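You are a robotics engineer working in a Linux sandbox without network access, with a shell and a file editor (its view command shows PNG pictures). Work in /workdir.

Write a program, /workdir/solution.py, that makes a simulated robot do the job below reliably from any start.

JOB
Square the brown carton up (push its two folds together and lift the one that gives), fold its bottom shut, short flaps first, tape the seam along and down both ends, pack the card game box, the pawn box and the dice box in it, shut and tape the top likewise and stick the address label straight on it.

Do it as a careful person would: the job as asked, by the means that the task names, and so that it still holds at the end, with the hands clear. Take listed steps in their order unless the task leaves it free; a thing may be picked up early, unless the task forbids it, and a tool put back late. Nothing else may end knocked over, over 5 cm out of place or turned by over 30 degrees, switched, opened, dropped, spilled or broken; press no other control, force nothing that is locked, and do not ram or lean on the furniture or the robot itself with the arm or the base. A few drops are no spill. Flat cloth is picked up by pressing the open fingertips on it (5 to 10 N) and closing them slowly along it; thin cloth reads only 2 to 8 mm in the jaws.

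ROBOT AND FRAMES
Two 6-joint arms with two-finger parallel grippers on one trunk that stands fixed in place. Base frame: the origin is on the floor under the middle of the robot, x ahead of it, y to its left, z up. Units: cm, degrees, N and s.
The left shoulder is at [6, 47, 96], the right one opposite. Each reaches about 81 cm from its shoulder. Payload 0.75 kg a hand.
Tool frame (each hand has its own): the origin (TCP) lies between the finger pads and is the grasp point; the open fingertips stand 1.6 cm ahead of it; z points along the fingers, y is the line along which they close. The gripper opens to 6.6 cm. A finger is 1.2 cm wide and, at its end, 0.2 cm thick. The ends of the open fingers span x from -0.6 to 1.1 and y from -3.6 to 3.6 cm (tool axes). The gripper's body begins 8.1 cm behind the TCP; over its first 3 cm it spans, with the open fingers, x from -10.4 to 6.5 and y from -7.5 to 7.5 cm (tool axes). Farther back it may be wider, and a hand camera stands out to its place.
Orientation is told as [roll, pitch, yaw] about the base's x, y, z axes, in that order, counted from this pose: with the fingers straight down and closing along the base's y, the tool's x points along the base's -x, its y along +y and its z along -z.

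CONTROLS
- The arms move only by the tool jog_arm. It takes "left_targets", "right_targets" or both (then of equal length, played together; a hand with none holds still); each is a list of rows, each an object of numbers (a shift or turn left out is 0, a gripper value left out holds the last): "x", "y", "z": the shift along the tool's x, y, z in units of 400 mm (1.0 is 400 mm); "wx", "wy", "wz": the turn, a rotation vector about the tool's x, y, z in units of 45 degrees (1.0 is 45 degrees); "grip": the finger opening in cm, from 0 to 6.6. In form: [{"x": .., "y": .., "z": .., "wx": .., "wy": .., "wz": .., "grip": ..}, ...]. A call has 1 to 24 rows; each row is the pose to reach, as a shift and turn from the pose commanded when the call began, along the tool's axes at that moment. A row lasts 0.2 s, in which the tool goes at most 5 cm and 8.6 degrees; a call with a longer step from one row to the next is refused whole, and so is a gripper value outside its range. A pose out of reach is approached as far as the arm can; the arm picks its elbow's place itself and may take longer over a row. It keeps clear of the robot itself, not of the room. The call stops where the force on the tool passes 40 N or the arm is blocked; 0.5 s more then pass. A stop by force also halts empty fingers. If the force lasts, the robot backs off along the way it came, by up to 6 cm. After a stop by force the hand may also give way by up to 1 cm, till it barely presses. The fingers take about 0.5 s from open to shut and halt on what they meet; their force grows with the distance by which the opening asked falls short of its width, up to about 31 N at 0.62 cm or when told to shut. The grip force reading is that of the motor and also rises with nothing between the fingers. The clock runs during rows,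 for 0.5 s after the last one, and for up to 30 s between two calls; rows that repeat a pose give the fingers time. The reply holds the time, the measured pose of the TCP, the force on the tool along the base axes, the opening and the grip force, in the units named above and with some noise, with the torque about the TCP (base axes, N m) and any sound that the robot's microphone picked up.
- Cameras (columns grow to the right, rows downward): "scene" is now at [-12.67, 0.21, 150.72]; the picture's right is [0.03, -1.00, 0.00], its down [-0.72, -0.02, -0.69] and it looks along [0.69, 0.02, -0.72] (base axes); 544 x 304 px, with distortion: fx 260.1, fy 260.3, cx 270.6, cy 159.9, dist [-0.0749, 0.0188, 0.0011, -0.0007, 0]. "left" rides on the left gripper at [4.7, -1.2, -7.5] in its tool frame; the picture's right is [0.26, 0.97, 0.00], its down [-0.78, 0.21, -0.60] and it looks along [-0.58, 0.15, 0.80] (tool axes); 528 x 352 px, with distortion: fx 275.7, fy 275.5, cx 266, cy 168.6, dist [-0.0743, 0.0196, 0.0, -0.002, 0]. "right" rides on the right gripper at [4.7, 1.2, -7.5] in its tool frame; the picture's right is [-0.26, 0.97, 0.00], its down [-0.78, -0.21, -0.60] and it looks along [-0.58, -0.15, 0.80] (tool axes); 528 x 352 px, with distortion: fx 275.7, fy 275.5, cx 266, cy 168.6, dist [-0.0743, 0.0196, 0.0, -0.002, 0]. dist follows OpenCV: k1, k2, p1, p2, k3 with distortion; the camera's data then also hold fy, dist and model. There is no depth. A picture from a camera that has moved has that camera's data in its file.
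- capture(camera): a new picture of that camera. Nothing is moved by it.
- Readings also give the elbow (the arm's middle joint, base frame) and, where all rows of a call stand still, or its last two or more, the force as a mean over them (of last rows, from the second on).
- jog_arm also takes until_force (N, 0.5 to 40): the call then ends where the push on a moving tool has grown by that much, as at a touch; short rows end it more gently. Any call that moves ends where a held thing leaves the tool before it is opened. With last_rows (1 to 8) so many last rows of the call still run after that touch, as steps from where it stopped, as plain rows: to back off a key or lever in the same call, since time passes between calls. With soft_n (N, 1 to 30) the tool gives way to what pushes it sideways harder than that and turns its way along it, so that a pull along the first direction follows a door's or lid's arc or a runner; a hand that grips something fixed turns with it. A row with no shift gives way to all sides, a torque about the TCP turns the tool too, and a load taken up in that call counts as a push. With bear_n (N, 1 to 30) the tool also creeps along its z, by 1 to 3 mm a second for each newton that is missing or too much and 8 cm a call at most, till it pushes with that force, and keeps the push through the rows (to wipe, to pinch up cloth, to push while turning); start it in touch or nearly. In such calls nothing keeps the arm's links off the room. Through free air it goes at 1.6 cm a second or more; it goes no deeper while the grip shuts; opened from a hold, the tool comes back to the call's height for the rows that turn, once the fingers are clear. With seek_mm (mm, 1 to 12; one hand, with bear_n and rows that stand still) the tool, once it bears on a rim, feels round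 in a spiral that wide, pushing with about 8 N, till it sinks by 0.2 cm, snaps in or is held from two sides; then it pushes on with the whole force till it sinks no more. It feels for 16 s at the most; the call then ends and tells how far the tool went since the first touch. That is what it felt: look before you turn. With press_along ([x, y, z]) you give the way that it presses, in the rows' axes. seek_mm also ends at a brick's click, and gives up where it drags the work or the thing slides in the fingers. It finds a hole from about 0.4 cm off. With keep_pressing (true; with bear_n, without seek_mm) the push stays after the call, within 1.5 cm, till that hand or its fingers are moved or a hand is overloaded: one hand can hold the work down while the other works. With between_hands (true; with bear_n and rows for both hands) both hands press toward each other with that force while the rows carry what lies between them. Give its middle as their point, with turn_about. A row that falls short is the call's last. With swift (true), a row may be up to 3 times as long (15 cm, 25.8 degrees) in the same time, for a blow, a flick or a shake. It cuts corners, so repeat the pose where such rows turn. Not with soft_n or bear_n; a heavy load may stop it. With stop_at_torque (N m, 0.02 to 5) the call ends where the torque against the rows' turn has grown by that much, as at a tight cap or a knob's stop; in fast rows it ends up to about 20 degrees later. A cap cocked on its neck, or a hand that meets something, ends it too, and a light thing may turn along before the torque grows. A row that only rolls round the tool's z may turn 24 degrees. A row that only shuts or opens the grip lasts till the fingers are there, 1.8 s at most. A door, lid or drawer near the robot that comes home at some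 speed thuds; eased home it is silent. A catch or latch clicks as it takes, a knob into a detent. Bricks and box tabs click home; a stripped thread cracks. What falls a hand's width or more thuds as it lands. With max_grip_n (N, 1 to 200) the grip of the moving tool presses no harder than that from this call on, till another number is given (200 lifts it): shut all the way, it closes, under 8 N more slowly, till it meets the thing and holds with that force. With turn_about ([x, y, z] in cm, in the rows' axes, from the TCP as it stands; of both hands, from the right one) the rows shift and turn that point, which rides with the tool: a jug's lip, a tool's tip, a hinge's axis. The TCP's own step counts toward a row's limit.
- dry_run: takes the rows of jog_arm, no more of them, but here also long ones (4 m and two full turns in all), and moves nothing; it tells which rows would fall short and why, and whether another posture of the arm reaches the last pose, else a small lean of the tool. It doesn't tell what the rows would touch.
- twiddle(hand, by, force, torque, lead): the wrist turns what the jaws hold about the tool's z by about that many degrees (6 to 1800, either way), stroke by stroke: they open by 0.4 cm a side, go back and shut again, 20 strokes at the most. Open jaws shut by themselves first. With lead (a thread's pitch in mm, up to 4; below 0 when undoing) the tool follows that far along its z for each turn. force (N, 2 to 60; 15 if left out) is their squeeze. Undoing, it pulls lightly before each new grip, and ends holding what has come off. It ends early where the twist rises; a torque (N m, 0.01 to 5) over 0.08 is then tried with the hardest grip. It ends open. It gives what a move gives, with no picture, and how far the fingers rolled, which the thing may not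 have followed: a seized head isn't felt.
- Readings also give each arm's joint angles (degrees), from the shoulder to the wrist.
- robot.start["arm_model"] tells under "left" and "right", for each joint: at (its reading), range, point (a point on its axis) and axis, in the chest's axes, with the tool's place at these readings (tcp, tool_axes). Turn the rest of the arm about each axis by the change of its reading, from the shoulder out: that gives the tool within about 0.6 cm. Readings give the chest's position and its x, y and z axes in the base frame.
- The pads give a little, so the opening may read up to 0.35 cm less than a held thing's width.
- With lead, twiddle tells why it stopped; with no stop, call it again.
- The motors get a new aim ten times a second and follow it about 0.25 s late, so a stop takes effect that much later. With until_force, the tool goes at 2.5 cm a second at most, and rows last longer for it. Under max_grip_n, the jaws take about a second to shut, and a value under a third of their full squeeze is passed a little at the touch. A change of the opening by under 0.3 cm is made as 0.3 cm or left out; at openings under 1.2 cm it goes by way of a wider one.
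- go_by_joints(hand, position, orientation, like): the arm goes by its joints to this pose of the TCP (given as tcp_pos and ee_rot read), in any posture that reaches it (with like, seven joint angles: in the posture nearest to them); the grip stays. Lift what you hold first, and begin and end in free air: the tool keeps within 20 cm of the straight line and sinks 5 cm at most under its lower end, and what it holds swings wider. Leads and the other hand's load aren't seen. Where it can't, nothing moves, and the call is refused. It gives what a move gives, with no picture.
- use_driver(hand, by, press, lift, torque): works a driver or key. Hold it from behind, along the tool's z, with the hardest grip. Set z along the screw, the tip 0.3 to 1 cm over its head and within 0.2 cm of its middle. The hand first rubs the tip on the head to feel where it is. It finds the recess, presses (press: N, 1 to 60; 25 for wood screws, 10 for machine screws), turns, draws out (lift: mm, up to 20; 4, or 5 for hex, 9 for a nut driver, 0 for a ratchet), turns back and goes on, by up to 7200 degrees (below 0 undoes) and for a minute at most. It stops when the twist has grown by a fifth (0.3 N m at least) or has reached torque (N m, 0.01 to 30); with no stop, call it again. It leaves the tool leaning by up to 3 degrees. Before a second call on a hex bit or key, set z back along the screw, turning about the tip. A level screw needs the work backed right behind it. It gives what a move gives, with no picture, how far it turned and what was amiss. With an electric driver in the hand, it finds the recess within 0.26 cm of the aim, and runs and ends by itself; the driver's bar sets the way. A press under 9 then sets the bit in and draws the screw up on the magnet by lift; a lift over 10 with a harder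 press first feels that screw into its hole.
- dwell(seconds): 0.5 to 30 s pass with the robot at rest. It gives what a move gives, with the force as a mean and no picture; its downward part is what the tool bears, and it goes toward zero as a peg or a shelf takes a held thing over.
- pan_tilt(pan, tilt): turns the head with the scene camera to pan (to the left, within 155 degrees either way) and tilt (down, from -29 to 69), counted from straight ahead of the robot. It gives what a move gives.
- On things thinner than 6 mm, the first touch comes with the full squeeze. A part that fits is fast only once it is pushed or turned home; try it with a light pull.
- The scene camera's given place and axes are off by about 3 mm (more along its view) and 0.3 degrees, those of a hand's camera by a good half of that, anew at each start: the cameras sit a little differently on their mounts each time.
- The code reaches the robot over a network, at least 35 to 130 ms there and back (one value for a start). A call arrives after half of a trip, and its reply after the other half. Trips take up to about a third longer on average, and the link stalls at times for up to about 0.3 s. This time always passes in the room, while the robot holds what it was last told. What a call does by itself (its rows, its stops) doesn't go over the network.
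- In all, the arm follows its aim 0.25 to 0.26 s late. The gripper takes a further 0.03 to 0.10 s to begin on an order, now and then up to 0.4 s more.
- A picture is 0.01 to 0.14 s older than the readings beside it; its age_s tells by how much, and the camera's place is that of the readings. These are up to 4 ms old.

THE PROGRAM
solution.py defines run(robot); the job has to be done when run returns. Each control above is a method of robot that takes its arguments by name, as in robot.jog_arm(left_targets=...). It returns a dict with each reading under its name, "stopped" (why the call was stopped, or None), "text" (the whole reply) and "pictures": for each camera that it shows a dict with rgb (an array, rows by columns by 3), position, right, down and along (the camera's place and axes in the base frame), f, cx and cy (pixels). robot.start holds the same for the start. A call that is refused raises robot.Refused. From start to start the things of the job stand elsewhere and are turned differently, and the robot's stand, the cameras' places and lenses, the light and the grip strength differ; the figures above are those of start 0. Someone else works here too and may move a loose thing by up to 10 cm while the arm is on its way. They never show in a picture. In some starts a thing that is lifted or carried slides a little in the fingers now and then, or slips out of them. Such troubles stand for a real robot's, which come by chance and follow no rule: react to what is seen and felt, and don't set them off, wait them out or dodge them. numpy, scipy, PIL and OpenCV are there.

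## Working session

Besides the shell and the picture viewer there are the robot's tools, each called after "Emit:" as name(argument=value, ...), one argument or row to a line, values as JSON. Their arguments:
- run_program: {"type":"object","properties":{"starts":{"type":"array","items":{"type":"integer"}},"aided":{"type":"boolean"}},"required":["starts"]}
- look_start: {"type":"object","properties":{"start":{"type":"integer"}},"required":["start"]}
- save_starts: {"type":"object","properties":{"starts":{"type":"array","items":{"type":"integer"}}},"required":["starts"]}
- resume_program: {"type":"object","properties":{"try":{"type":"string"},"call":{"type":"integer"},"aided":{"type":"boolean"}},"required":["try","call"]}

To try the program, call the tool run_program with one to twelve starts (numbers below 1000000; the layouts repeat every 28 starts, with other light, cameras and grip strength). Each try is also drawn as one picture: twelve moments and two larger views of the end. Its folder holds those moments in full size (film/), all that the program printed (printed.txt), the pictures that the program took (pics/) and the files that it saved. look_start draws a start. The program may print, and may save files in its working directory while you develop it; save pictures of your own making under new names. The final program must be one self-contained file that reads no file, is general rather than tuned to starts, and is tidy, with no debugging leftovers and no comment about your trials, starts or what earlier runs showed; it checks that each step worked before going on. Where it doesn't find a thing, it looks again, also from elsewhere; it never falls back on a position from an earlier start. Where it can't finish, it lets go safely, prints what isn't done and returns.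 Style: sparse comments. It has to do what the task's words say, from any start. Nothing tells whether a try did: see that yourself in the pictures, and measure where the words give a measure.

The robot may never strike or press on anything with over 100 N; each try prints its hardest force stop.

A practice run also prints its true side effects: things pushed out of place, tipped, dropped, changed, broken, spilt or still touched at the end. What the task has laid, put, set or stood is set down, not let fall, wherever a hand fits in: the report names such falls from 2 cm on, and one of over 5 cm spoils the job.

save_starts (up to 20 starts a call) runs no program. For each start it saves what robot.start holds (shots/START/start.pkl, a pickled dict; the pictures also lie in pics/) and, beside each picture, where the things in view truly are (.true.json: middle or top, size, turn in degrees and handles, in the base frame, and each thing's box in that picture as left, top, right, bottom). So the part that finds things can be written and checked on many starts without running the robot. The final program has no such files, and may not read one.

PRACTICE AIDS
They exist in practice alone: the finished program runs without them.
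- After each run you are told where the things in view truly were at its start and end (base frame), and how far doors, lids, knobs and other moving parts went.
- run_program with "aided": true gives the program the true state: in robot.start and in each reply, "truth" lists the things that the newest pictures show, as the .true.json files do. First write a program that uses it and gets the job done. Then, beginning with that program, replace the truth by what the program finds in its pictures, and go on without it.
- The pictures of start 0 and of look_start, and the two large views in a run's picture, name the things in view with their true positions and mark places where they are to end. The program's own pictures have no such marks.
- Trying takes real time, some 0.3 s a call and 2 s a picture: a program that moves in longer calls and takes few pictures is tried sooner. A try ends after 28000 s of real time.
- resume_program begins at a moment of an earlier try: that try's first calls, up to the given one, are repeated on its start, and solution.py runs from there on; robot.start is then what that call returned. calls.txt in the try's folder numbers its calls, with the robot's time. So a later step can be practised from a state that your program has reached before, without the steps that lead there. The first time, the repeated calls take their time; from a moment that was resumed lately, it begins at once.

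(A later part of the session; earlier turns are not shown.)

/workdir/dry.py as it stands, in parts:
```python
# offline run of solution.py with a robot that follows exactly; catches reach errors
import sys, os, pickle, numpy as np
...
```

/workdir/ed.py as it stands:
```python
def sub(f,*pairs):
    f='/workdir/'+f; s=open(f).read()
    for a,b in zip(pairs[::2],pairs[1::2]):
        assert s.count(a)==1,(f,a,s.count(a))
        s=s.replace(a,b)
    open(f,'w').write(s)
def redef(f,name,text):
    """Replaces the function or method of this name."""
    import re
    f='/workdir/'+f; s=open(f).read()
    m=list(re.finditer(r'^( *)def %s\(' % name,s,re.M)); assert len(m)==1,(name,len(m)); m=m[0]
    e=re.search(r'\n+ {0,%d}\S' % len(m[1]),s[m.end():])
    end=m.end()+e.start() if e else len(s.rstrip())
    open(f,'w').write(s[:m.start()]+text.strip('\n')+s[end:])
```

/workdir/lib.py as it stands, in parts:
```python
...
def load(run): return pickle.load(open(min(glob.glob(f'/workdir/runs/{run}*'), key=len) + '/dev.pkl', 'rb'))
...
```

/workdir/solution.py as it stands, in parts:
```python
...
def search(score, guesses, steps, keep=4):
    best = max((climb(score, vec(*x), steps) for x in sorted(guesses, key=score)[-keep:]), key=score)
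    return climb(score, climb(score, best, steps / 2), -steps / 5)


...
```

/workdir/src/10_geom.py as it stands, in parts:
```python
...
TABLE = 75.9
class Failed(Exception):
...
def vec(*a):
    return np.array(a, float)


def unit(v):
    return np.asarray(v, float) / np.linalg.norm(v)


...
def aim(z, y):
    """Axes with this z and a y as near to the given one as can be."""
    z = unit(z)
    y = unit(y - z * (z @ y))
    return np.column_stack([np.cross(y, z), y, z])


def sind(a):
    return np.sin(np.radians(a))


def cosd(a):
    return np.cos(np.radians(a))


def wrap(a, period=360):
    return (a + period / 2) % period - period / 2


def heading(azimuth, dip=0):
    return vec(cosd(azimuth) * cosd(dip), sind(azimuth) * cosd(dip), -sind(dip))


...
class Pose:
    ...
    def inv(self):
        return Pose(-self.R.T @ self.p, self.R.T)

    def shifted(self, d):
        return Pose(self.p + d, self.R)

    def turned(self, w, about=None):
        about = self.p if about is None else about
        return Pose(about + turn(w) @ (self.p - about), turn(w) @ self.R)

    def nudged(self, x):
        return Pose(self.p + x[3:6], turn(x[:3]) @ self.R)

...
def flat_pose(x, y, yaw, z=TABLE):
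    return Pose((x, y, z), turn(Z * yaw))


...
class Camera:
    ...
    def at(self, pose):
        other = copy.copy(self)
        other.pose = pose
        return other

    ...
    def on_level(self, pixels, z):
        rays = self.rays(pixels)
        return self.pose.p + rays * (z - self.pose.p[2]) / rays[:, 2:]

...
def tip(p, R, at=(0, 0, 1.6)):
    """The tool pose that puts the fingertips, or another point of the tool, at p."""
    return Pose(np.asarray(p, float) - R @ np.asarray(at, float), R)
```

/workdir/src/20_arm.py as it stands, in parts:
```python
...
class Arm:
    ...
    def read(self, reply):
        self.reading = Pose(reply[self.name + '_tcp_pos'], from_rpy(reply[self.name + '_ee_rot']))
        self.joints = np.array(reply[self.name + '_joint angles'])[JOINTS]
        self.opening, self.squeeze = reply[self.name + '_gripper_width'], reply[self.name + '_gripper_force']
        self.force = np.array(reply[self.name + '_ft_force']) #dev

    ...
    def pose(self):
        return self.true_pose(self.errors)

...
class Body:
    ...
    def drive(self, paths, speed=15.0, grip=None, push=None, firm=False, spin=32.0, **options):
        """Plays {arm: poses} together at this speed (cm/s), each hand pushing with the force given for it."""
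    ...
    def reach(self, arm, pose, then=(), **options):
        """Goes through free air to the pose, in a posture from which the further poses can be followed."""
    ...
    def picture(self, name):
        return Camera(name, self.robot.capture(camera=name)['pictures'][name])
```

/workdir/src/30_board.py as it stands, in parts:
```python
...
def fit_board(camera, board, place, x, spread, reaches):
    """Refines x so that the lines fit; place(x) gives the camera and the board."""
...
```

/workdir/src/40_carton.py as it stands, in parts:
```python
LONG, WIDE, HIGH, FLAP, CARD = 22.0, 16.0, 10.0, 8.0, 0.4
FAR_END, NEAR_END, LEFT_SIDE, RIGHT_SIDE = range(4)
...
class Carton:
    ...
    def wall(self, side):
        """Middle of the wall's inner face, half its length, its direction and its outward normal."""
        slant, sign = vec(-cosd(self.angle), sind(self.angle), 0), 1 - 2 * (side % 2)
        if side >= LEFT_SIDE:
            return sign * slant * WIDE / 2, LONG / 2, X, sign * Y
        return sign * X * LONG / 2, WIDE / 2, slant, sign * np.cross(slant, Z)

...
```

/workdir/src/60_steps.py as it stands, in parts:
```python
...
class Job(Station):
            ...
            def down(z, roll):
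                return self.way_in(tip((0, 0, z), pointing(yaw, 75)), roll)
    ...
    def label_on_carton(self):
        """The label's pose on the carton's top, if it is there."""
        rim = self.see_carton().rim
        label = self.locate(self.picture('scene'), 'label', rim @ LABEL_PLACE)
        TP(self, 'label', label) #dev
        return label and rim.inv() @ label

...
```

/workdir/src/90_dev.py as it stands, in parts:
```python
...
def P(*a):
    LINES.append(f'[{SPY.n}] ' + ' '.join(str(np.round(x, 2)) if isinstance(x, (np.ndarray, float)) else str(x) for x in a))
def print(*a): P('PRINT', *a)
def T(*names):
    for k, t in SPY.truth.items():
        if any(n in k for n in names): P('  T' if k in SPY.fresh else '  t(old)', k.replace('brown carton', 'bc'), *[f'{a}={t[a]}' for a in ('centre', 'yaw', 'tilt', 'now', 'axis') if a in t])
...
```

View /workdir/tmp/m.png

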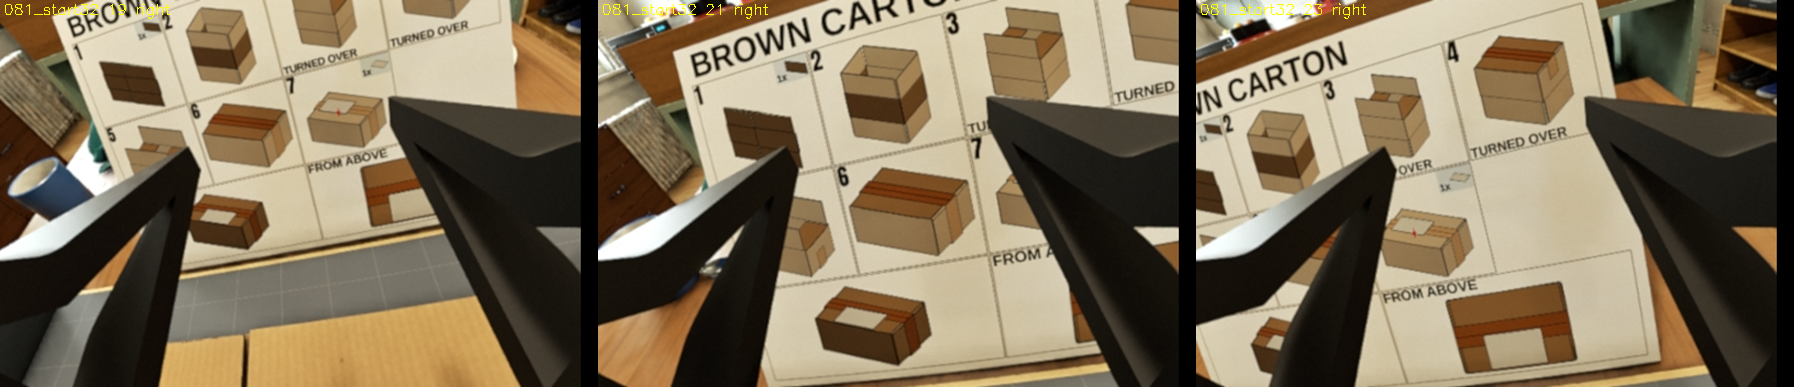

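```bash
cd /workdir && cat > exp/x.py <<'E'
def experiment(j):
    self = j
    was = j.carton
    corner = was.wall(NEAR_END)[0] + was.wall(LEFT_SIDE)[0] + heading(-45) * (3.3 - CARD * 2 ** 0.5)
    axis = unit(-corner); start = was.pose.shifted(2.3 * Z); x, y = was.pose.p[:2]
    stages = [(0, start), (0, start.shifted(3 * Z))] + [(t, flat_pose(x, y, -40 - 8 * t, TABLE + 21 - 3 * t)) for t in np.linspace(0, 1, 13)]
    def hand(arm, stage, off=0.0, up=0.0):
        t, frame = stage
        dip = 20 * cosd(180 * t) - 17 if arm is self.left else 33 * cosd(180 * t) + 3
        if frame.p[2] < TABLE + 12 and arm is self.left: dip = 25
        inward = heading(-45) * arm.side
        touch = arm.side * corner - inward * (off + 0.55 * abs(sind(dip)))
        frame = frame.turned(frame.R @ axis * 180 * t).shifted(up * Z)
        return frame @ tip(touch, aim(inward * cosd(dip) - Z * sind(dip), heading(45)))
    def carry(stages, force=9.0, off=0.0, up=0.0, speed=8):
        self.drive({arm: [hand(arm, stage, off, up) for stage in stages] for arm in self.arms}, speed, spin=25,
                   push={arm: stages[-1][1].R @ axis * force * arm.side for arm in self.arms})
    L = j.label_on_carton(); P(L.p, L.yaw); T('address', 'back top')
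    for arm in (self.right, self.left):
        self.reach(arm, hand(arm, stages[0], 5, 5), [hand(arm, stage) for stage in stages], grip=6.6)
    carry(stages[:1], 0, off=3.5); carry(stages[:1], 0, off=0.5, speed=5); carry(stages[:1], speed=3)
    carry(stages[1:9]); j.picture('scene'); T('address', 'back top')
    carry(stages[9:]); j.picture('scene'); T('address', 'back top')
    carry(stages[:0:-1]); carry(stages[:1], speed=4); carry(stages[:1], 0); carry(stages[:1], 0, off=4, speed=6); carry(stages[:1], 0, off=6, up=5)
    L = j.label_on_carton(); T('address', 'back top'); P(L.p, L.yaw)
E
./mk exp/x.py 080_start42 550 | tail -5
```

```text
NEAR 558 right tape gun 0.6 d405 carry
ok time 50
right [ -18.  -33.   81.    3.   65. -125.] [  6.  44. 121. 101. 110.  67.]
left [ -11.  -32.   78. -131.  -57.  -70.] [ 54.  39. 116.  -6.  98.  37.]
```

Emit:
resume_program(
  try="080_start42",
  call=550,
  aided=true,
)

```text
start 42: the program ran to its end; ended at 1012 s after 25 calls; force stops 0; side effects: none; picture: runs/082_start42/film.png
truly, at the start (base frame, cm): card game box middle [38.0, 4.1, 77.0], turned -23.0 degrees; brown carton inside top [42.5, -14.4, 84.2], turned -97.0 degrees; pawn box middle [54.1, 0.4, 77.4], turned 136.0 degrees; dice box middle [32.2, 16.8, 76.9], turned 32.0 degrees; address label middle [58.3, 11.8, 83.4], turned -97.0 degrees; brown carton back bottom flap middle [35.9, -29.7, 77.0], turned to 0.0 degrees (shut 90.0, open 0.0); brown carton front bottom flap middle [37.8, -13.8, 76.1], turned to 0.0 degrees (shut 90.0, open 0.0); brown carton left bottom flap middle [38.6, -10.9, 76.7], turned to 0.0 degrees (shut 90.0, open 0.0); brown carton back wall middle [45.0, -30.8, 77.0], turned to 178.0 degrees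 (shut 90.0, open 0.0); packing board middle [45.1, -22.4, 75.4], turned -97.0 degrees; brown carton left wall middle [47.2, -11.9, 76.7], turned to 2.0 degrees (shut 90.0, open 0.0); label feeder middle [60.8, 11.5, 79.6], turned -97.0 degrees; brown carton back top flap middle [54.0, -31.9, 77.0], turned to 0.0 degrees (shut 90.0, open 0.0); brown carton front top flap middle [56.0, -16.0, 76.1], turned to 0.0 degrees (shut 90.0, open 0.0); brown carton left top flap middle [55.9, -13.0, 76.7], turned to 0.0 degrees (shut 90.0, open 0.0); blue tape gun middle [40.7, -53.7, 78.8], turned 3.0 degrees
truly, at the end (base frame, cm): brown carton middle [38.4, -22.1, 81.1], turned 155.0 degrees; card game box middle [35.8, -13.1, 79.7], turned 62.0 degrees; brown carton inside top [41.9, -14.7, 76.7], turned 155.0 degrees; pawn box middle [39.1, -19.3, 78.0], turned 64.0 degrees; dice box middle [32.2, -16.7, 77.6], turned 64.0 degrees; address label middle [42.9, -11.3, 86.4], turned -114.0 degrees; blue tape gun middle [41.3, -53.7, 78.8], turned 6.0 degrees; brown carton front top flap middle [40.2, -18.5, 86.2], turned to 90.1 degrees (shut 90.0, open 0.0)
truly, parts that move: brown carton back bottom flap turns from 90 (shut) to 0 (open) degrees: 0 at the start, -2.3 to 90.5 on the way, 89.9 at the end; brown carton front bottom flap turns from 90 (shut) to 0 (open) degrees: 0 at the start, -0.3 to 90.4 on the way, 89.9 at the end; brown carton left bottom flap turns from 90 (shut) to 0 (open) degrees: 0 at the start, 0 to 158.4 on the way, 89.7 at the end; brown carton back wall turns from 90 (shut) to 0 (open) degrees: 178 at the start, 45 to 178 on the way, 87.8 at the end; brown carton left wall turns from 90 (shut) to 0 (open) degrees: 2 at the start, 2 to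 135 on the way, 92.2 at the end; brown carton back top flap turns from 90 (shut) to 0 (open) degrees: 0 at the start, -1.8 to 90.4 on the way, 90.3 at the end; brown carton front top flap turns from 90 (shut) to 0 (open) degrees: 0 at the start, -6.1 to 90.4 on the way, 90.1 at the end; brown carton left top flap turns from 90 (shut) to 0 (open) degrees: 0 at the start, 0 to 156.8 on the way, 92 at the end
```

```bash
cd /workdir && ./lg 082_start42 | cut -c1-170
```

```text
runs/082_start42
[551] see [44 -13.1 81.2] yaw -31.8 th 92.4 [94 94 90 90] q0.79 
[552] see label q0.79 err [-0.1 -0.1] 0 
[552] [-0.93 3.49 0.2] 1.36
[552] T address label centre=[45.2, -9.9, 86.4] yaw=-120.0 tilt=0
[552] t(old) bc back top flap centre=[45.0, -11.2, 86.2] now=90.3 axis=[0.87, -0.5, 0.0]
[561] T address label centre=[39.3, -12.3, 97.1] yaw=-78.0 tilt=91
[561] T bc back top flap centre=[39.6, -12.9, 98.3] now=90.4 axis=[0.15, -0.79, 0.6]
[563] T address label centre=[40.4, -12.2, 90.6] yaw=-30.0 tilt=178
[563] T bc back top flap centre=[39.2, -13.0, 90.9] now=90.3 axis=[-0.48, -0.88, 0.03]
[574] see [42.2 -14.6 81.2] yaw -25.3 th 92.4 [94 94 90 90] q0.76 
[575] see label q0.99 err [0 -0.1] 0 
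[575] T address label centre=[42.9, -11.3, 86.4] yaw=-114.0 tilt=0
[575] t(old) bc back top flap centre=[44.3, -11.3, 86.2] now=90.3 axis=[0.9, -0.43, 0.0]
[575] [-0.93 3.48 0.2] 1.14
[575] real time 126.84
```

```bash
cd /workdir; sed -n 1,26p src/60_steps.py; cat > tmp/t.py <<'E'
from lib import *
import glob
for run in sorted(r.split('/')[-1] for r in glob.glob('runs/07[345]*')+glob.glob('runs/080*')):
    d=load(run)
    es=[e for e in d['log'] if 'dab' in e['fn'] or 'label_on_carton' in e['fn']]
    es=[e for e in es if 'address label' in e['truth'] and 'brown carton' in e['truth']]
    if not es: continue
    t=es[-1]['truth']; c=t['brown carton']; F=flat_pose(*c['centre'][:2],c['yaw']-180); l=t['address label']
    p=F.inv()@np.array(l['centre']); print(run[-7:],np.round(p[:2]-(-0.3,8.2),1),wrap(l['yaw']+90-F.yaw),l['centre'][2],l['tilt'],l['size'],end=' | ')
    load.cache_clear()
E
cp tmp/t.py tmp/label.py; python3 -c "exec(open('tmp/t.py').read())"
```

```text
# For each box: how high over the board it is let go in the carton, and how far the hand is rolled there.
STOWAGE = {'card game box': (1.3, 9), 'pawn box': (1.3, -9), 'dice box': (4.2, -9)}
LABEL_PLACE = Pose((0, 3.6, CARD / 2))


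def gap(angle):
    """The fingers' opening on a flap at this angle; it narrows to keep clear of the flap opposite."""
    return np.interp(angle, (45, 75), (2.6, 1.3))


def lever(angle):
    """How far from its hinge a flap at this angle is pushed."""
    return np.interp(angle, (45, 90), (6.0, 5.2))


def pinch(x, z):
    """The hand that holds the label's free end, in the frame of the label as it lies flat."""
    return tip((x, 0, z), aim(heading(0, 25), -Z))


PEEL = [pinch(-4.4, 1.1), pinch(-4.2, 2), pinch(-3.4, 4.2), pinch(-2.2, 6.6), pinch(-2.2, 12)]


class Job(Station):
start14 [0.4 3.2] 0.0 86.4 0 [7.6, 11.4, 0.0] | start15 [0.3 3.6] 0.0 86.5 0 [7.6, 11.4, 0.0] | start18 [0.6 3.3] 1.0 86.4 0 [7.6, 11.4, 0.0] | _start1 [0.2 3.5] 1.0 86.4 0 [7.6, 11.4, 0.0] | start12 [0.5 3.4] 0.0 86.4 0 [7.6, 11.4, 0.0] | start19 [0.5 3.3] 0.0 86.4 0 [7.6, 11.4, 0.0] | _start7 [0.3 3.5] 1.0 86.4 0 [7.6, 11.4, 0.0] | start30 [0.1 3.6] 0.0 86.4 0 [7.6, 11.4, 0.0] | start34 [0.2 3. ] 1.0 86.4 0 [7.6, 11.4, 0.0] | start41 [0.5 3.4] 0.0 86.4 0 [7.6, 11.4, 0.0] | start31 [0.4 3.5] 0.0 86.4 0 [7.6, 11.4, 0.0] | start32 [0.8 3.5] 0.0 86.4 0 [7.6, 11.4, 0.0] | start33 [0.5 3.3] 1.0 86.4 0 [7.6, 11.4, 0.0] | start36 [0.3 3.2] 0.0 86.4 0 [7.6, 11.4, 0.0] | start37 [1.  3.5] 0.0 86.4 0 [7.6, 11.4, 0.0] | start38 [0.1 3.6] 1.0 86.4 0 [7.6, 11.4, 0.0] | start39 [0.4 3.5] 0.0 86.4 0 [7.6, 11.4, 0.0] | start42 [0.4 3.5] 1.0 86.4 0 [7.6, 11.4, 0.0] | 
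```

```bash
cd /workdir && sed -i 's/^LABEL_PLACE = Pose((0, 3.6, CARD \/ 2))/LABEL_PLACE = Pose((0, 4.0, CARD \/ 2))/' src/60_steps.py && ./final && python3 - <<'E'
import ast,re,collections
s=open('solution.py').read(); t=ast.parse(s)
words=collections.Counter(re.findall(r'[A-Za-z_]\w*',re.sub(r'""".*?"""','',s,flags=re.S)))
defs=set()
for n in ast.walk(t):
    if isinstance(n,(ast.FunctionDef,ast.ClassDef)): defs.add(n.name)
    if isinstance(n,ast.Name) and isinstance(n.ctx,ast.Store): defs.add(n.id)
    if isinstance(n,ast.Attribute) and isinstance(n.ctx,ast.Store): defs.add(n.attr)
    if isinstance(n,(ast.Import,ast.ImportFrom)): defs|={a.asname or a.name for a in n.names}
print('once:',[d for d in defs if words[d]<2])
import builtins
args={a.arg for n in ast.walk(t) if isinstance(n,ast.arguments) for a in n.args+n.kwonlyargs+[x for x in (n.vararg,n.kwarg) if x]}
print('undefined:',{n.id for n in ast.walk(t) if isinstance(n,ast.Name) and isinstance(n.ctx,ast.Load)}-defs-args-set(dir(builtins)))
for f in ast.walk(t):
    if isinstance(f,ast.FunctionDef):
        loads={n.id for n in ast.walk(f) if isinstance(n,ast.Name) and isinstance(n.ctx,ast.Load)}
        st={n.id for n in ast.walk(f) if isinstance(n,ast.Name) and isinstance(n.ctx,ast.Store)}|{a.arg for a in f.args.args}
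        if st-loads-{'_','self'}: print(f.name,st-loads-{'_','self'})
print('long:',[(i+1,len(l)) for i,l in enumerate(s.split('\n')) if len(l)>125])
print([l for l in s.split('\n') if re.search(r'truth|open\(|pickle|\.seen|\.force\b',l)])
E
sed -n 1,22p solution.py; grep -n "#" solution.py | cut -c1-150
```

```text
1971 solution.py
once: ['on_level', '__matmul__']
undefined: {'trouble', 'refusal'}
fit_board {'board', 'camera'}
long: [(756, 134), (834, 126), (913, 129), (1037, 131), (1387, 127), (1412, 128), (1478, 127), (1925, 128)]
[]
"""Squares a carton, tapes its bottom, packs it, tapes its top and labels it. Units: cm, degrees."""
import contextlib
import copy
import itertools
import re
from functools import partial

import cv2
import numpy as np
from scipy.optimize import least_squares, minimize
from scipy.spatial.distance import cdist
from scipy.spatial.transform import Rotation

X, Y, Z = np.eye(3)
DOWN = np.diag([-1.0, 1.0, -1.0])
TABLE = 75.9


class Failed(Exception):
    pass


217:# Degrees by which a joint trails: by friction alone, and per kg m of load by friction and by giving way.
221:STIFFNESS = vec(1.05, 4.6, 4.0, 0.6, 1.1, 0.18)  # N m per degree
223:# Joint offsets, then the camera's turn and shift on its mount, then the shift of the arm's foot.
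225:# Corners of the gripper's rail, of the housing opposite its camera, and of that camera.
494:            # A pad that comes off the card also counts as a thing lost, so the opening decides.
922:# The gun's frame: the origin in the roller, x from the handle to the roller, y toward the roll.
1043:# For each rigid thing: how high its frame lies over the board, and its corners in that frame.
1130:            # Wood is brown too, so beside the mat only what has changed counts.
1161:            # Unlike a patch of sun, the label has the black front of its feeder under it.
1298:# For each box: how high over the board it is let go in the carton, and how far the hand is rolled there.
1539:        # One finger stays on the left flap while the other comes down on the right one.
```

```bash
cd /workdir && sed -n 22,212p src/10_geom.py | grep -v "^$"; cat src/30_board.py | grep -v "^$"
```

```text
class Jammed(Failed):
    pass
def vec(*a):
    return np.array(a, float)
def unit(v):
    return np.asarray(v, float) / np.linalg.norm(v)
def turn(w):
    return cv2.Rodrigues(np.radians(np.asarray(w, float)))[0]
def turn_of(R):
    return Rotation.from_matrix(R).as_rotvec(degrees=True)
def from_rpy(angles):
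    return Rotation.from_euler('xyz', angles, degrees=True).as_matrix() @ DOWN
def to_rpy(R):
    return Rotation.from_matrix(R @ DOWN).as_euler('xyz', degrees=True)
def aim(z, y):
    """Axes with this z and a y as near to the given one as can be."""
    z = unit(z)
    y = unit(y - z * (z @ y))
    return np.column_stack([np.cross(y, z), y, z])
def sind(a):
    return np.sin(np.radians(a))
def cosd(a):
    return np.cos(np.radians(a))
def wrap(a, period=360):
    return (a + period / 2) % period - period / 2
def heading(azimuth, dip=0):
    return vec(cosd(azimuth) * cosd(dip), sind(azimuth) * cosd(dip), -sind(dip))
def pointing(azimuth, dip):
    """Tool axes that point this way, with the fingers side by side and the camera underneath."""
    return aim(heading(azimuth, dip), heading(azimuth + 90))
class Pose:
    def __init__(self, p=(0, 0, 0), R=np.eye(3)):
        self.p, self.R = np.array(p, float), np.array(R, float)
    def __matmul__(self, other):
        if isinstance(other, Pose):
            return Pose(self.p + self.R @ other.p, self.R @ other.R)
        return self.p + np.asarray(other, float) @ self.R.T
    def inv(self):
        return Pose(-self.R.T @ self.p, self.R.T)
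    def shifted(self, d):
        return Pose(self.p + d, self.R)
    def turned(self, w, about=None):
        about = self.p if about is None else about
        return Pose(about + turn(w) @ (self.p - about), turn(w) @ self.R)
    def nudged(self, x):
        return Pose(self.p + x[3:6], turn(x[:3]) @ self.R)
    def minus(self, other):
        return np.r_[turn_of(self.R @ other.R.T), self.p - other.p]
    def toward(self, other, part):
        return self.nudged(other.minus(self) * part)
    @property
    def yaw(self):
        return np.degrees(np.arctan2(self.R[1, 0], self.R[0, 0]))
def flat_pose(x, y, yaw, z=TABLE):
    return Pose((x, y, z), turn(Z * yaw))
class Block:
    """A solid box between two corners given in its own frame."""
    def __init__(self, pose, low, high):
        self.pose, self.low, self.high = pose, vec(*low), vec(*high)
    def distance(self, points):
        local = (points - self.pose.p) @ self.pose.R
        out = np.maximum(self.low - local, local - self.high)
        return np.linalg.norm(np.maximum(out, 0), axis=-1) + np.minimum(out.max(-1), 0)
    def points(self, count=2):
        return self.pose @ np.array(list(itertools.product(*np.linspace(self.low, self.high, count).T)))
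class Camera:
    def __init__(self, name, picture):
        self.name, self.image = name, np.asarray(picture['rgb'], np.float32)
        axes = np.column_stack([picture[k] for k in ('right', 'down', 'along')])
        self.pose = Pose(picture['position'], Rotation.from_matrix(axes).as_matrix())
        self.f = vec(picture['f'], picture.get('fy', picture['f']))
        self.centre = vec(picture['cx'], picture['cy'])
        self.dist = np.array(picture.get('dist', np.zeros(5)), float)
    def at(self, pose):
        other = copy.copy(self)
        other.pose = pose
        return other
    def project(self, points):
        c = (points - self.pose.p) @ self.pose.R
        depth = np.maximum(c[..., 2], 1e-3)
        x, y = c[..., 0] / depth, c[..., 1] / depth
        k1, k2, p1, p2, k3 = self.dist
        r2 = np.minimum(x * x + y * y, 2.5)
        gain = 1 + r2 * (k1 + r2 * (k2 + r2 * k3))
        u = x * gain + 2 * p1 * x * y + p2 * (r2 + 2 * x * x)
        v = y * gain + 2 * p2 * x * y + p1 * (r2 + 2 * y * y)
        return np.clip(np.stack([u, v], -1) * self.f + self.centre, -3000, 3000)
    def rays(self, pixels):
        K = np.array([[self.f[0], 0, self.centre[0]], [0, self.f[1], self.centre[1]], [0, 0, 1]])
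        flat = cv2.undistortPoints(np.asarray(pixels, float).reshape(-1, 1, 2), K, self.dist).reshape(-1, 2)
        return np.c_[flat, np.ones(len(flat))] @ self.pose.R.T
    def on_level(self, pixels, z):
        rays = self.rays(pixels)
        return self.pose.p + rays * (z - self.pose.p[2]) / rays[:, 2:]
    def pixels(self, uv, image=None):
        """Values at these pixels; not a number outside the picture."""
        image = self.image if image is None else image
        uv = np.asarray(uv, np.float32)
        flat = uv.reshape(-1, 2)
        padded = np.resize(flat, (len(flat) // 1024 + 1, 1024, 2))
        out = cv2.remap(image, padded, None, cv2.INTER_LINEAR, borderMode=cv2.BORDER_CONSTANT,
                        borderValue=(np.nan,) * 4)
        return out.reshape(-1, *image.shape[2:])[:len(flat)].reshape(*uv.shape[:-1], *image.shape[2:])
    def sample(self, points, image=None):
        return self.pixels(self.project(points), image)
    def covered(self, solids):
        """The pixels of these convex solids, each given by its corners."""
        mask = np.zeros(self.image.shape[:2], np.uint8)
        for corners in solids:
            if ((corners - self.pose.p) @ self.pose.R[:, 2]).min() > 0.5:
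                cv2.fillConvexPoly(mask, cv2.convexHull(np.round(self.project(corners)).astype(np.int32)), 1)
        return mask > 0
    def across(self, points, tangents, reach, half=0.4):
        """Colour profiles across lines, in half pixels from their left to their right as seen."""
        uv = self.project(points)
        along = self.project(points + tangents * half) - uv
        normal = np.c_[-along[:, 1], along[:, 0]] / (np.linalg.norm(along, axis=1, keepdims=True) + 1e-9)
        steps = np.arange(-reach, reach + 0.01, 0.5)[None, :, None] * normal[:, None]
        profiles = sum(self.pixels((uv + k * along)[:, None] + steps) for k in (-1, -0.5, 0, 0.5, 1)) / 5
        return uv, normal, profiles
def peaks(response):
    """Offset (pixels from the middle) and height of each profile's best inner peak."""
    response = np.nan_to_num(response)
    rows, best = np.arange(len(response)), response.argmax(1)
    inner = np.clip(best, 1, response.shape[1] - 2)
    a, b, c = (response[rows, inner + k] for k in (-1, 0, 1))
    fine = np.clip(0.5 * (a - c) / (a - 2 * b + c - 1e-9), -0.5, 0.5)
    return (inner + fine - (response.shape[1] - 1) / 2) / 2, np.where(best == inner, b, 0)
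def saturation(rgb):
    return (rgb.max(-1) - rgb.min(-1)) / (rgb.max(-1) + 5)
def tip(p, R, at=(0, 0, 1.6)):
    """The tool pose that puts the fingertips, or another point of the tool, at p."""
    return Pose(np.asarray(p, float) - R @ np.asarray(at, float), R)
MAT = (18.4, 43.4)
def board_lines():
    """Points and tangents on the mat's 5 cm grid and, running clockwise, on its rim."""
    points, tangents, rim = [], [], []
    for axis in (0, 1):
        along = np.eye(3)[1 - axis]
        runs = np.arange(0.6 - MAT[1 - axis], MAT[1 - axis] - 0.5, 1.0)
        grid = [(c, 1, False) for c in range(-40, 41, 5) if abs(c) < MAT[axis] - 1]
        for place, way, edge in grid + [(s * MAT[axis], s * (1 - 2 * axis), True) for s in (-1, 1)]:
            points += [np.eye(3)[axis] * place + along * r for r in runs]
            tangents += [along * way] * len(runs)
            rim += [edge] * len(runs)
    return np.array(points), np.array(tangents), np.array(rim)
LINE_POINTS, LINE_TANGENTS, ON_RIM = board_lines()
def match_board(camera, board, reach):
    points = board @ LINE_POINTS
    uv, normal, rgb = camera.across(points, LINE_TANGENTS @ board.R.T, reach + 3)
    grey, sat = np.log(rgb.mean(2) + 8), saturation(rgb)
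    def at(a, k):
        return a[:, 6 + k:a.shape[1] - 6 + k]
    ridge = at(grey, 0) - np.maximum(at(grey, -6) + at(grey, -4), at(grey, 6) + at(grey, 4)) / 2
    ridge[(at(sat, 0) > 0.3) | (at(grey, 0) < np.log(45)) | (np.abs(at(grey, -6) - at(grey, 6)) > 0.12)] = 0
    edge = (at(rgb, 2) - at(rgb, -2))[..., 0] / 255
    edge[(at(sat, -6) > 0.3) | (at(grey, -6) < np.log(40)) | (at(rgb, 3)[..., 0] < 140)] = 0
    offset, height = peaks(np.where(ON_RIM[:, None], edge / 0.12, ridge / 0.03))
    found = height > 1
    return found, (uv + offset[:, None] * normal)[found], normal[found]
def fit_board(camera, board, place, x, spread, reaches):
    """Refines x so that the lines fit; place(x) gives the camera and the board."""
    for reach in reaches:
        found, seen, normal = match_board(*place(x), reach)
        def misses(x):
            moved, there = place(x)
            return np.r_[((moved.project(there @ LINE_POINTS[found]) - seen) * normal).sum(1), 2 * x / spread]
        fit = least_squares(misses, x, loss='cauchy', f_scale=max(reach / 6, 0.4), max_nfev=15)
        x = fit.x
    good = np.abs(fit.fun[:-len(x)]) < 0.5
    return x, int(good.sum()), fit.jac[:-len(x)][good]
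def locate_camera(camera, board, slack):
    """The camera's true pose and its covariance from the board's lines, or None."""
    spread = np.repeat([slack, 0.25 * slack + 0.2], 3)
    starts = [np.zeros(6)]
    if slack > 2:
        starts += [np.r_[2.3 * (np.array(s) * 2 - 1), 0, 0, 0] for s in np.ndindex(2, 2, 2)]
    reaches = (16, 9, 5, 3) if slack > 1 else (8, 4, 3)
    fits = [fit_board(camera, board, lambda x: (camera.at(camera.pose.nudged(x)), board), x, spread, reaches)
            for x in starts]
    x, count, J = max(fits, key=lambda fit: fit[1] - 20 * np.linalg.norm(fit[0][3:]))
    if count < 50 or np.abs(x / spread).max() > 4:
        return None
    return camera.pose.nudged(x), np.linalg.inv(J.T @ J / 0.5 ** 2 + np.diag(0.1 / spread ** 2))
def ground(camera, centre, half, step, z=TABLE):
    """The picture laid flat on a level: colours and points on a grid along the axes of centre."""
    a, b = np.meshgrid(*(np.arange(-h, h + 1e-6, step) for h in half), indexing='ij')
    points = centre @ np.stack([a, b, 0 * a], -1)
    points[..., 2] = z
    return camera.sample(points), points
def find_board(camera):
    """The board's pose: x away from the robot, y to the left along its length."""
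    rgb, points = ground(camera, flat_pose(50, -10, 0), (60, 90), 1.0)
    grey = np.nan_to_num((saturation(rgb) < 0.22) & (rgb.mean(2) > 45)).astype(np.float32)
    a, b = np.meshgrid(np.arange(-38, 39), np.arange(-56, 57), indexing='ij')
    best = (0, None)
    for yaw in range(-30, 31, 2):
        local = np.abs(np.stack([a, b, 0 * a], -1) @ turn(Z * yaw))
        out = np.maximum(local[..., 0] - MAT[0], local[..., 1] - MAT[1])
        shape = ((out < 0) & (out > -4)).astype(np.float32) - ((out > 0) & (out < 3))
        score = cv2.filter2D(grey, -1, shape, borderType=cv2.BORDER_CONSTANT)
        if score.max() > best[0]:
            best = (score.max(), (*points[np.unravel_index(score.argmax(), score.shape)][:2], yaw))
    if best[1] is None:
        return None
    x, count, _ = fit_board(camera, None, lambda x: (camera, flat_pose(*(best[1] + x))), np.zeros(3),
                            vec(3, 3, 3), (8, 4, 3))
    return flat_pose(*(best[1] + x)) if count > 50 else None
```

```bash
cd /workdir && python3 - <<'E'
exec(open('ed.py').read())
sub('src/10_geom.py', '''    def on_level(self, pixels, z):
        rays = self.rays(pixels)
        return self.pose.p + rays * (z - self.pose.p[2]) / rays[:, 2:]

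''', '', "class Failed(Exception):\n    pass", 'class Failed(Exception):\n    """A step has not worked."""',
"class Jammed(Failed):\n    pass", 'class Jammed(Failed):\n    """The long flaps have not gone down."""')
sub('src/30_board.py', "def fit_board(camera, board, place,", "def fit_board(place,",
"""fit_board(camera, board, lambda x: (camera.at(camera.pose.nudged(x)), board), x, spread, reaches)
            for x in starts]""", "fit_board(lambda x: (camera.at(camera.pose.nudged(x)), board), x, spread, reaches) for x in starts]",
"""fit_board(camera, None, lambda x: (camera, flat_pose(*(best[1] + x))), np.zeros(3),
                            vec(3, 3, 3), (8, 4, 3))""", "fit_board(lambda x: (camera, flat_pose(*(best[1] + x))), np.zeros(3), vec(3, 3, 3), (8, 4, 3))")
E
grep -n "rays" src/*.py | cut -c1-100; cat src/35_sight.py src/40_carton.py | grep -v "^$"
```

```text
src/10_geom.py:156:    def rays(self, pixels):
src/35_sight.py:28:    start, rays = (eye - faces[:, :1]) @ frames, (points - eye) @ frames
src/35_sight.py:29:    part = -start[..., 2] / (rays[..., 2] + 1e-9)
src/35_sight.py:30:    hits = np.abs(start[..., :2] + part[..., None] * rays[..., :2] - 0.5).max(-1)
def likeness(camera, colour, grey):
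    """For each pixel, from -1 to 1, whether it has this colour; grey is the mat's colour in this camera."""
    red, green, blue = np.moveaxis(np.log((cv2.GaussianBlur(camera.image, (0, 0), 0.5) + 10) / (grey + 10)), -1, 0)
    warm, yellow = red - green, green - blue
    lead = {'green': lambda: np.minimum(-warm - 0.14, yellow),
            'blue': lambda: np.minimum(blue - red - 0.2, -2 * yellow - 0.08),
            'red': lambda: np.minimum(warm - 0.27, warm - 1.3 * yellow - 0.15),
            'brown': lambda: np.min([yellow + warm / 2 - 0.25, 2 * warm + 0.1, 1.3 * yellow + 0.35 - warm], 0),
            'white': lambda: np.minimum(green - 0.25, 0.75 - 3 * np.hypot(warm, yellow)) / 2}[colour]()
    return np.clip(lead / 0.12, -np.clip(camera.image.max(-1) / 15 - 0.8, 0.05, 1) if colour == 'brown' else -1, 1).astype(np.float32)
def parallelogram(corner, a, b):
    return np.array([corner, corner + a, corner + a + b, corner + b])
def box_faces(low, high):
    sides = np.diag(vec(*high) - low)
    return np.array([parallelogram(low + far * sides[k], sides[k - 1], sides[k - 2]) for k in range(3) for far in (0, 1)])
def in_view(eye, points, faces):
    """Which of the points no face hides."""
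    a, b = faces[:, 1] - faces[:, 0], faces[:, 3] - faces[:, 0]
    frames = np.linalg.inv(np.stack([a, b, np.cross(a, b)], 1))
    start, rays = (eye - faces[:, :1]) @ frames, (points - eye) @ frames
    part = -start[..., 2] / (rays[..., 2] + 1e-9)
    hits = np.abs(start[..., :2] + part[..., None] * rays[..., :2] - 0.5).max(-1) < 0.495
    return ~(hits & (part > 0) & ((1 - part) * np.linalg.norm(points - eye, axis=1) > 0.7)).any(0)
def climb(score, x, steps):
    """The values near x with the best score."""
    options = dict(initial_simplex=np.vstack([x, x + np.diag(steps)]), xatol=0.1, fatol=1.0, maxfev=45 * len(x))
    return minimize(lambda x: -score(x), x, method='Nelder-Mead', options=options).x
def search(score, guesses, steps, keep=4):
    best = max((climb(score, vec(*x), steps) for x in sorted(guesses, key=score)[-keep:]), key=score)
    return climb(score, climb(score, best, steps / 2), -steps / 5)
class Sight:
    """Judges how well a shape of one colour agrees with a picture.
    A shape is a set of four-sided faces and, for each of their edges, how plainly it should show."""
    FINE = 3
    def __init__(self, camera, evidence, hidden):
        self.camera = camera
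        self.coarse = evidence * ~hidden
        self.evidence = cv2.resize(self.coarse, None, fx=self.FINE, fy=self.FINE)
        self.tones = cv2.GaussianBlur(np.log(camera.image + 25), (0, 0), 0.5)
        self.tones[hidden] = np.nan
    def cover(self, faces, margin=0):
        """The shape's silhouette and the evidence round it."""
        uv, size = (self.camera.project(faces) + 0.5) * self.FINE - 0.5, np.array(self.evidence.shape[::-1])
        low = np.clip(uv.min((0, 1)).astype(int) - margin, 0, size - 1)
        high = np.clip(uv.max((0, 1)).astype(int) + margin + 2, low + 1, size)
        mask = np.zeros((high - low)[::-1], np.uint8)
        for face in np.round((uv - low) * 16).astype(np.int32):
            cv2.fillConvexPoly(mask, face, 1, shift=4)
        return mask, self.evidence[low[1]:high[1], low[0]:high[0]]
    def edges(self, faces, weights):
        """Length in pixels and strength, from 0 to 1, of the pieces of edge that are in view."""
        starts, runs = faces[weights > 0], (np.roll(faces, -1, 1) - faces)[weights > 0]
        points = (starts[:, None] + runs[:, None] * np.linspace(0.07, 0.93, 8)[:, None]).reshape(-1, 3)
        uv = self.camera.project(points)
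        along = np.repeat(uv[7::8] - uv[::8], 8, 0) / 7
        length = np.linalg.norm(along, axis=1) + 1e-6
        normal = 0.8 * along[:, ::-1] * (1, -1) / length[:, None]
        step = np.linalg.norm(np.subtract(*self.camera.pixels([uv + normal, uv - normal], self.tones)), axis=1)
        shown = in_view(self.camera.pose.p, points, faces) & ~np.isnan(step)
        return (length * np.repeat(weights[weights > 0], 8))[shown], step[shown] / (step[shown] + 0.3)
    def score(self, faces, weights):
        mask, evidence = self.cover(faces)
        length, strength = self.edges(faces, weights)
        return cv2.mean(evidence, mask)[0] * cv2.countNonZero(mask) / self.FINE ** 2 + 2.5 * length @ (strength - 0.15)
    def quality(self, faces):
        """How much more of the colour there is inside the shape than just outside, less for what doesn't show."""
        centimetre = self.FINE * self.camera.f[0] / np.linalg.norm(faces.mean((0, 1)) - self.camera.pose.p)
        mask, evidence = self.cover(faces, int(1.5 * centimetre))
        away = cv2.distanceTransform(1 - mask, cv2.DIST_L2, 3) / centimetre
        inside, outside = (evidence[part & (np.abs(evidence) > 0.52)] > 0 for part in (mask > 0, (away > 0.5) & (away < 1.4)))
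        if not len(inside) or not len(outside):
            return 0.0
        shown = (evidence[mask > 0] != 0).mean() * np.isfinite(self.camera.sample(faces)).mean()
        return inside.mean() - outside.mean() - (1 - shown) ** 2
    def patches(self, board, z, size, count=4):
        """Where, on this level over the board, the colour is most like a patch of this size."""
        points = ground(self.camera, board, np.add(MAT, 12), 0.5, z)[1]
        colour = np.nan_to_num(self.camera.sample(points, self.coarse)).clip(0)
        response = cv2.GaussianBlur(colour, (0, 0), 0.7 * size) - cv2.GaussianBlur(colour, (0, 0), 1.4 * size)
        tops = (response == cv2.dilate(response, np.ones((11, 11)))) & (response > 0.08)
        return points[tops][np.argsort(-response[tops])[:count]]
LONG, WIDE, HIGH, FLAP, CARD = 22.0, 16.0, 10.0, 8.0, 0.4
FAR_END, NEAR_END, LEFT_SIDE, RIGHT_SIDE = range(4)
ENDS, LONG_SIDES = (FAR_END, NEAR_END), (LEFT_SIDE, RIGHT_SIDE)
LYING = np.array([[0.0, 0, 1], [1, 0, 0], [0, 1, 0]])
class Carton:
    """Its frame lies in the middle of the tube: x along the seam, z toward the end that is worked on."""
    def __init__(self, pose, angle=90.0, flaps=(0, 0, 0, 0), sealed=False):
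        self.pose, self.angle, self.flaps, self.sealed = pose, angle, vec(*flaps), sealed
    @classmethod
    def lying(cls, base, angle):
        """Lying on a long wall; the base frame is under the middle of that wall, with x along the tube."""
        return cls(base @ Pose((0, -WIDE / 2 * cosd(angle), CARD + WIDE / 2 * sind(angle)), LYING), angle)
    @classmethod
    def standing(cls, x, y, yaw, angle, flaps=(0, 0, 0, 0), sealed=False):
        return cls(flat_pose(x, y, yaw, TABLE + HIGH / 2 + 0.05 + (CARD / 2 if sealed else FLAP)), angle, flaps, sealed)
    @property
    def upright(self):
        return self.pose.R[2, 2] > 0.7
    @property
    def base(self):
        return self.pose @ Carton.lying(Pose(), self.angle).pose.inv()
    @property
    def rim(self):
        return self.pose @ Pose(Z * HIGH / 2)
    def other_end(self):
        return Carton(self.pose @ Pose(R=turn(180 * X)), 180 - self.angle)
    def variants(self, sides):
        """The same carton with each of these flaps upright or sprung halfway back."""
        for angles in itertools.product((0, 55), repeat=len(sides)) if sides else ():
            other = Carton(self.pose, self.angle, self.flaps, self.sealed)
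            other.flaps[list(sides)] = angles
            yield other
    def wall(self, side):
        """Middle of the wall's inner face, half its length, its direction and its outward normal."""
        slant, sign = vec(-cosd(self.angle), sind(self.angle), 0), 1 - 2 * (side % 2)
        if side >= LEFT_SIDE:
            return sign * slant * WIDE / 2, LONG / 2, X, sign * Y
        return sign * X * LONG / 2, WIDE / 2, slant, sign * np.cross(slant, Z)
    def flap(self, side, angle, end=1):
        """Middle of the flap's hinge, the way to its free edge and its outward normal."""
        middle, _, _, normal = self.wall(side)
        hinge = middle + normal * CARD / 2 + end * Z * (HIGH / 2 + (0.04 if side >= LEFT_SIDE else -0.3))
        return hinge, end * Z * cosd(angle) - normal * sind(angle), normal * cosd(angle) + end * Z * sind(angle)
    def shape(self):
        faces, weights = [], []
        for side, angle in enumerate(self.flaps):
            (_, half, along, normal), (hinge, way, _) = self.wall(side), self.flap(side, angle)
            span, corner = along * (2 * half + CARD), hinge - along * (half + CARD / 2)
            foot = -Z * (hinge[2] + HIGH / 2 + (CARD / 2 if self.sealed else FLAP))
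            covered = side < LEFT_SIDE and min(self.flaps[2:]) > 70
            faces += [parallelogram(corner + normal * CARD / 4, span, foot), parallelogram(corner, span, way * FLAP)]
            weights += [(min(abs(angle) / 30, 1), 0.5, 1, 0.5), vec(0, 0.6, side < LEFT_SIDE or angle < 84, 0.6) * (not covered)]
        return self.pose @ np.array(faces), np.array(weights)
    def block(self):
        x, y = LONG / 2 + CARD + WIDE / 2 * abs(cosd(self.angle)), CARD + WIDE / 2 * sind(self.angle)
        below, above = CARD if self.sealed else FLAP, max(CARD, FLAP * cosd(self.flaps).max())
        return Block(self.pose, (-x, -y, -HIGH / 2 - below), (x, y, HIGH / 2 + above))
```

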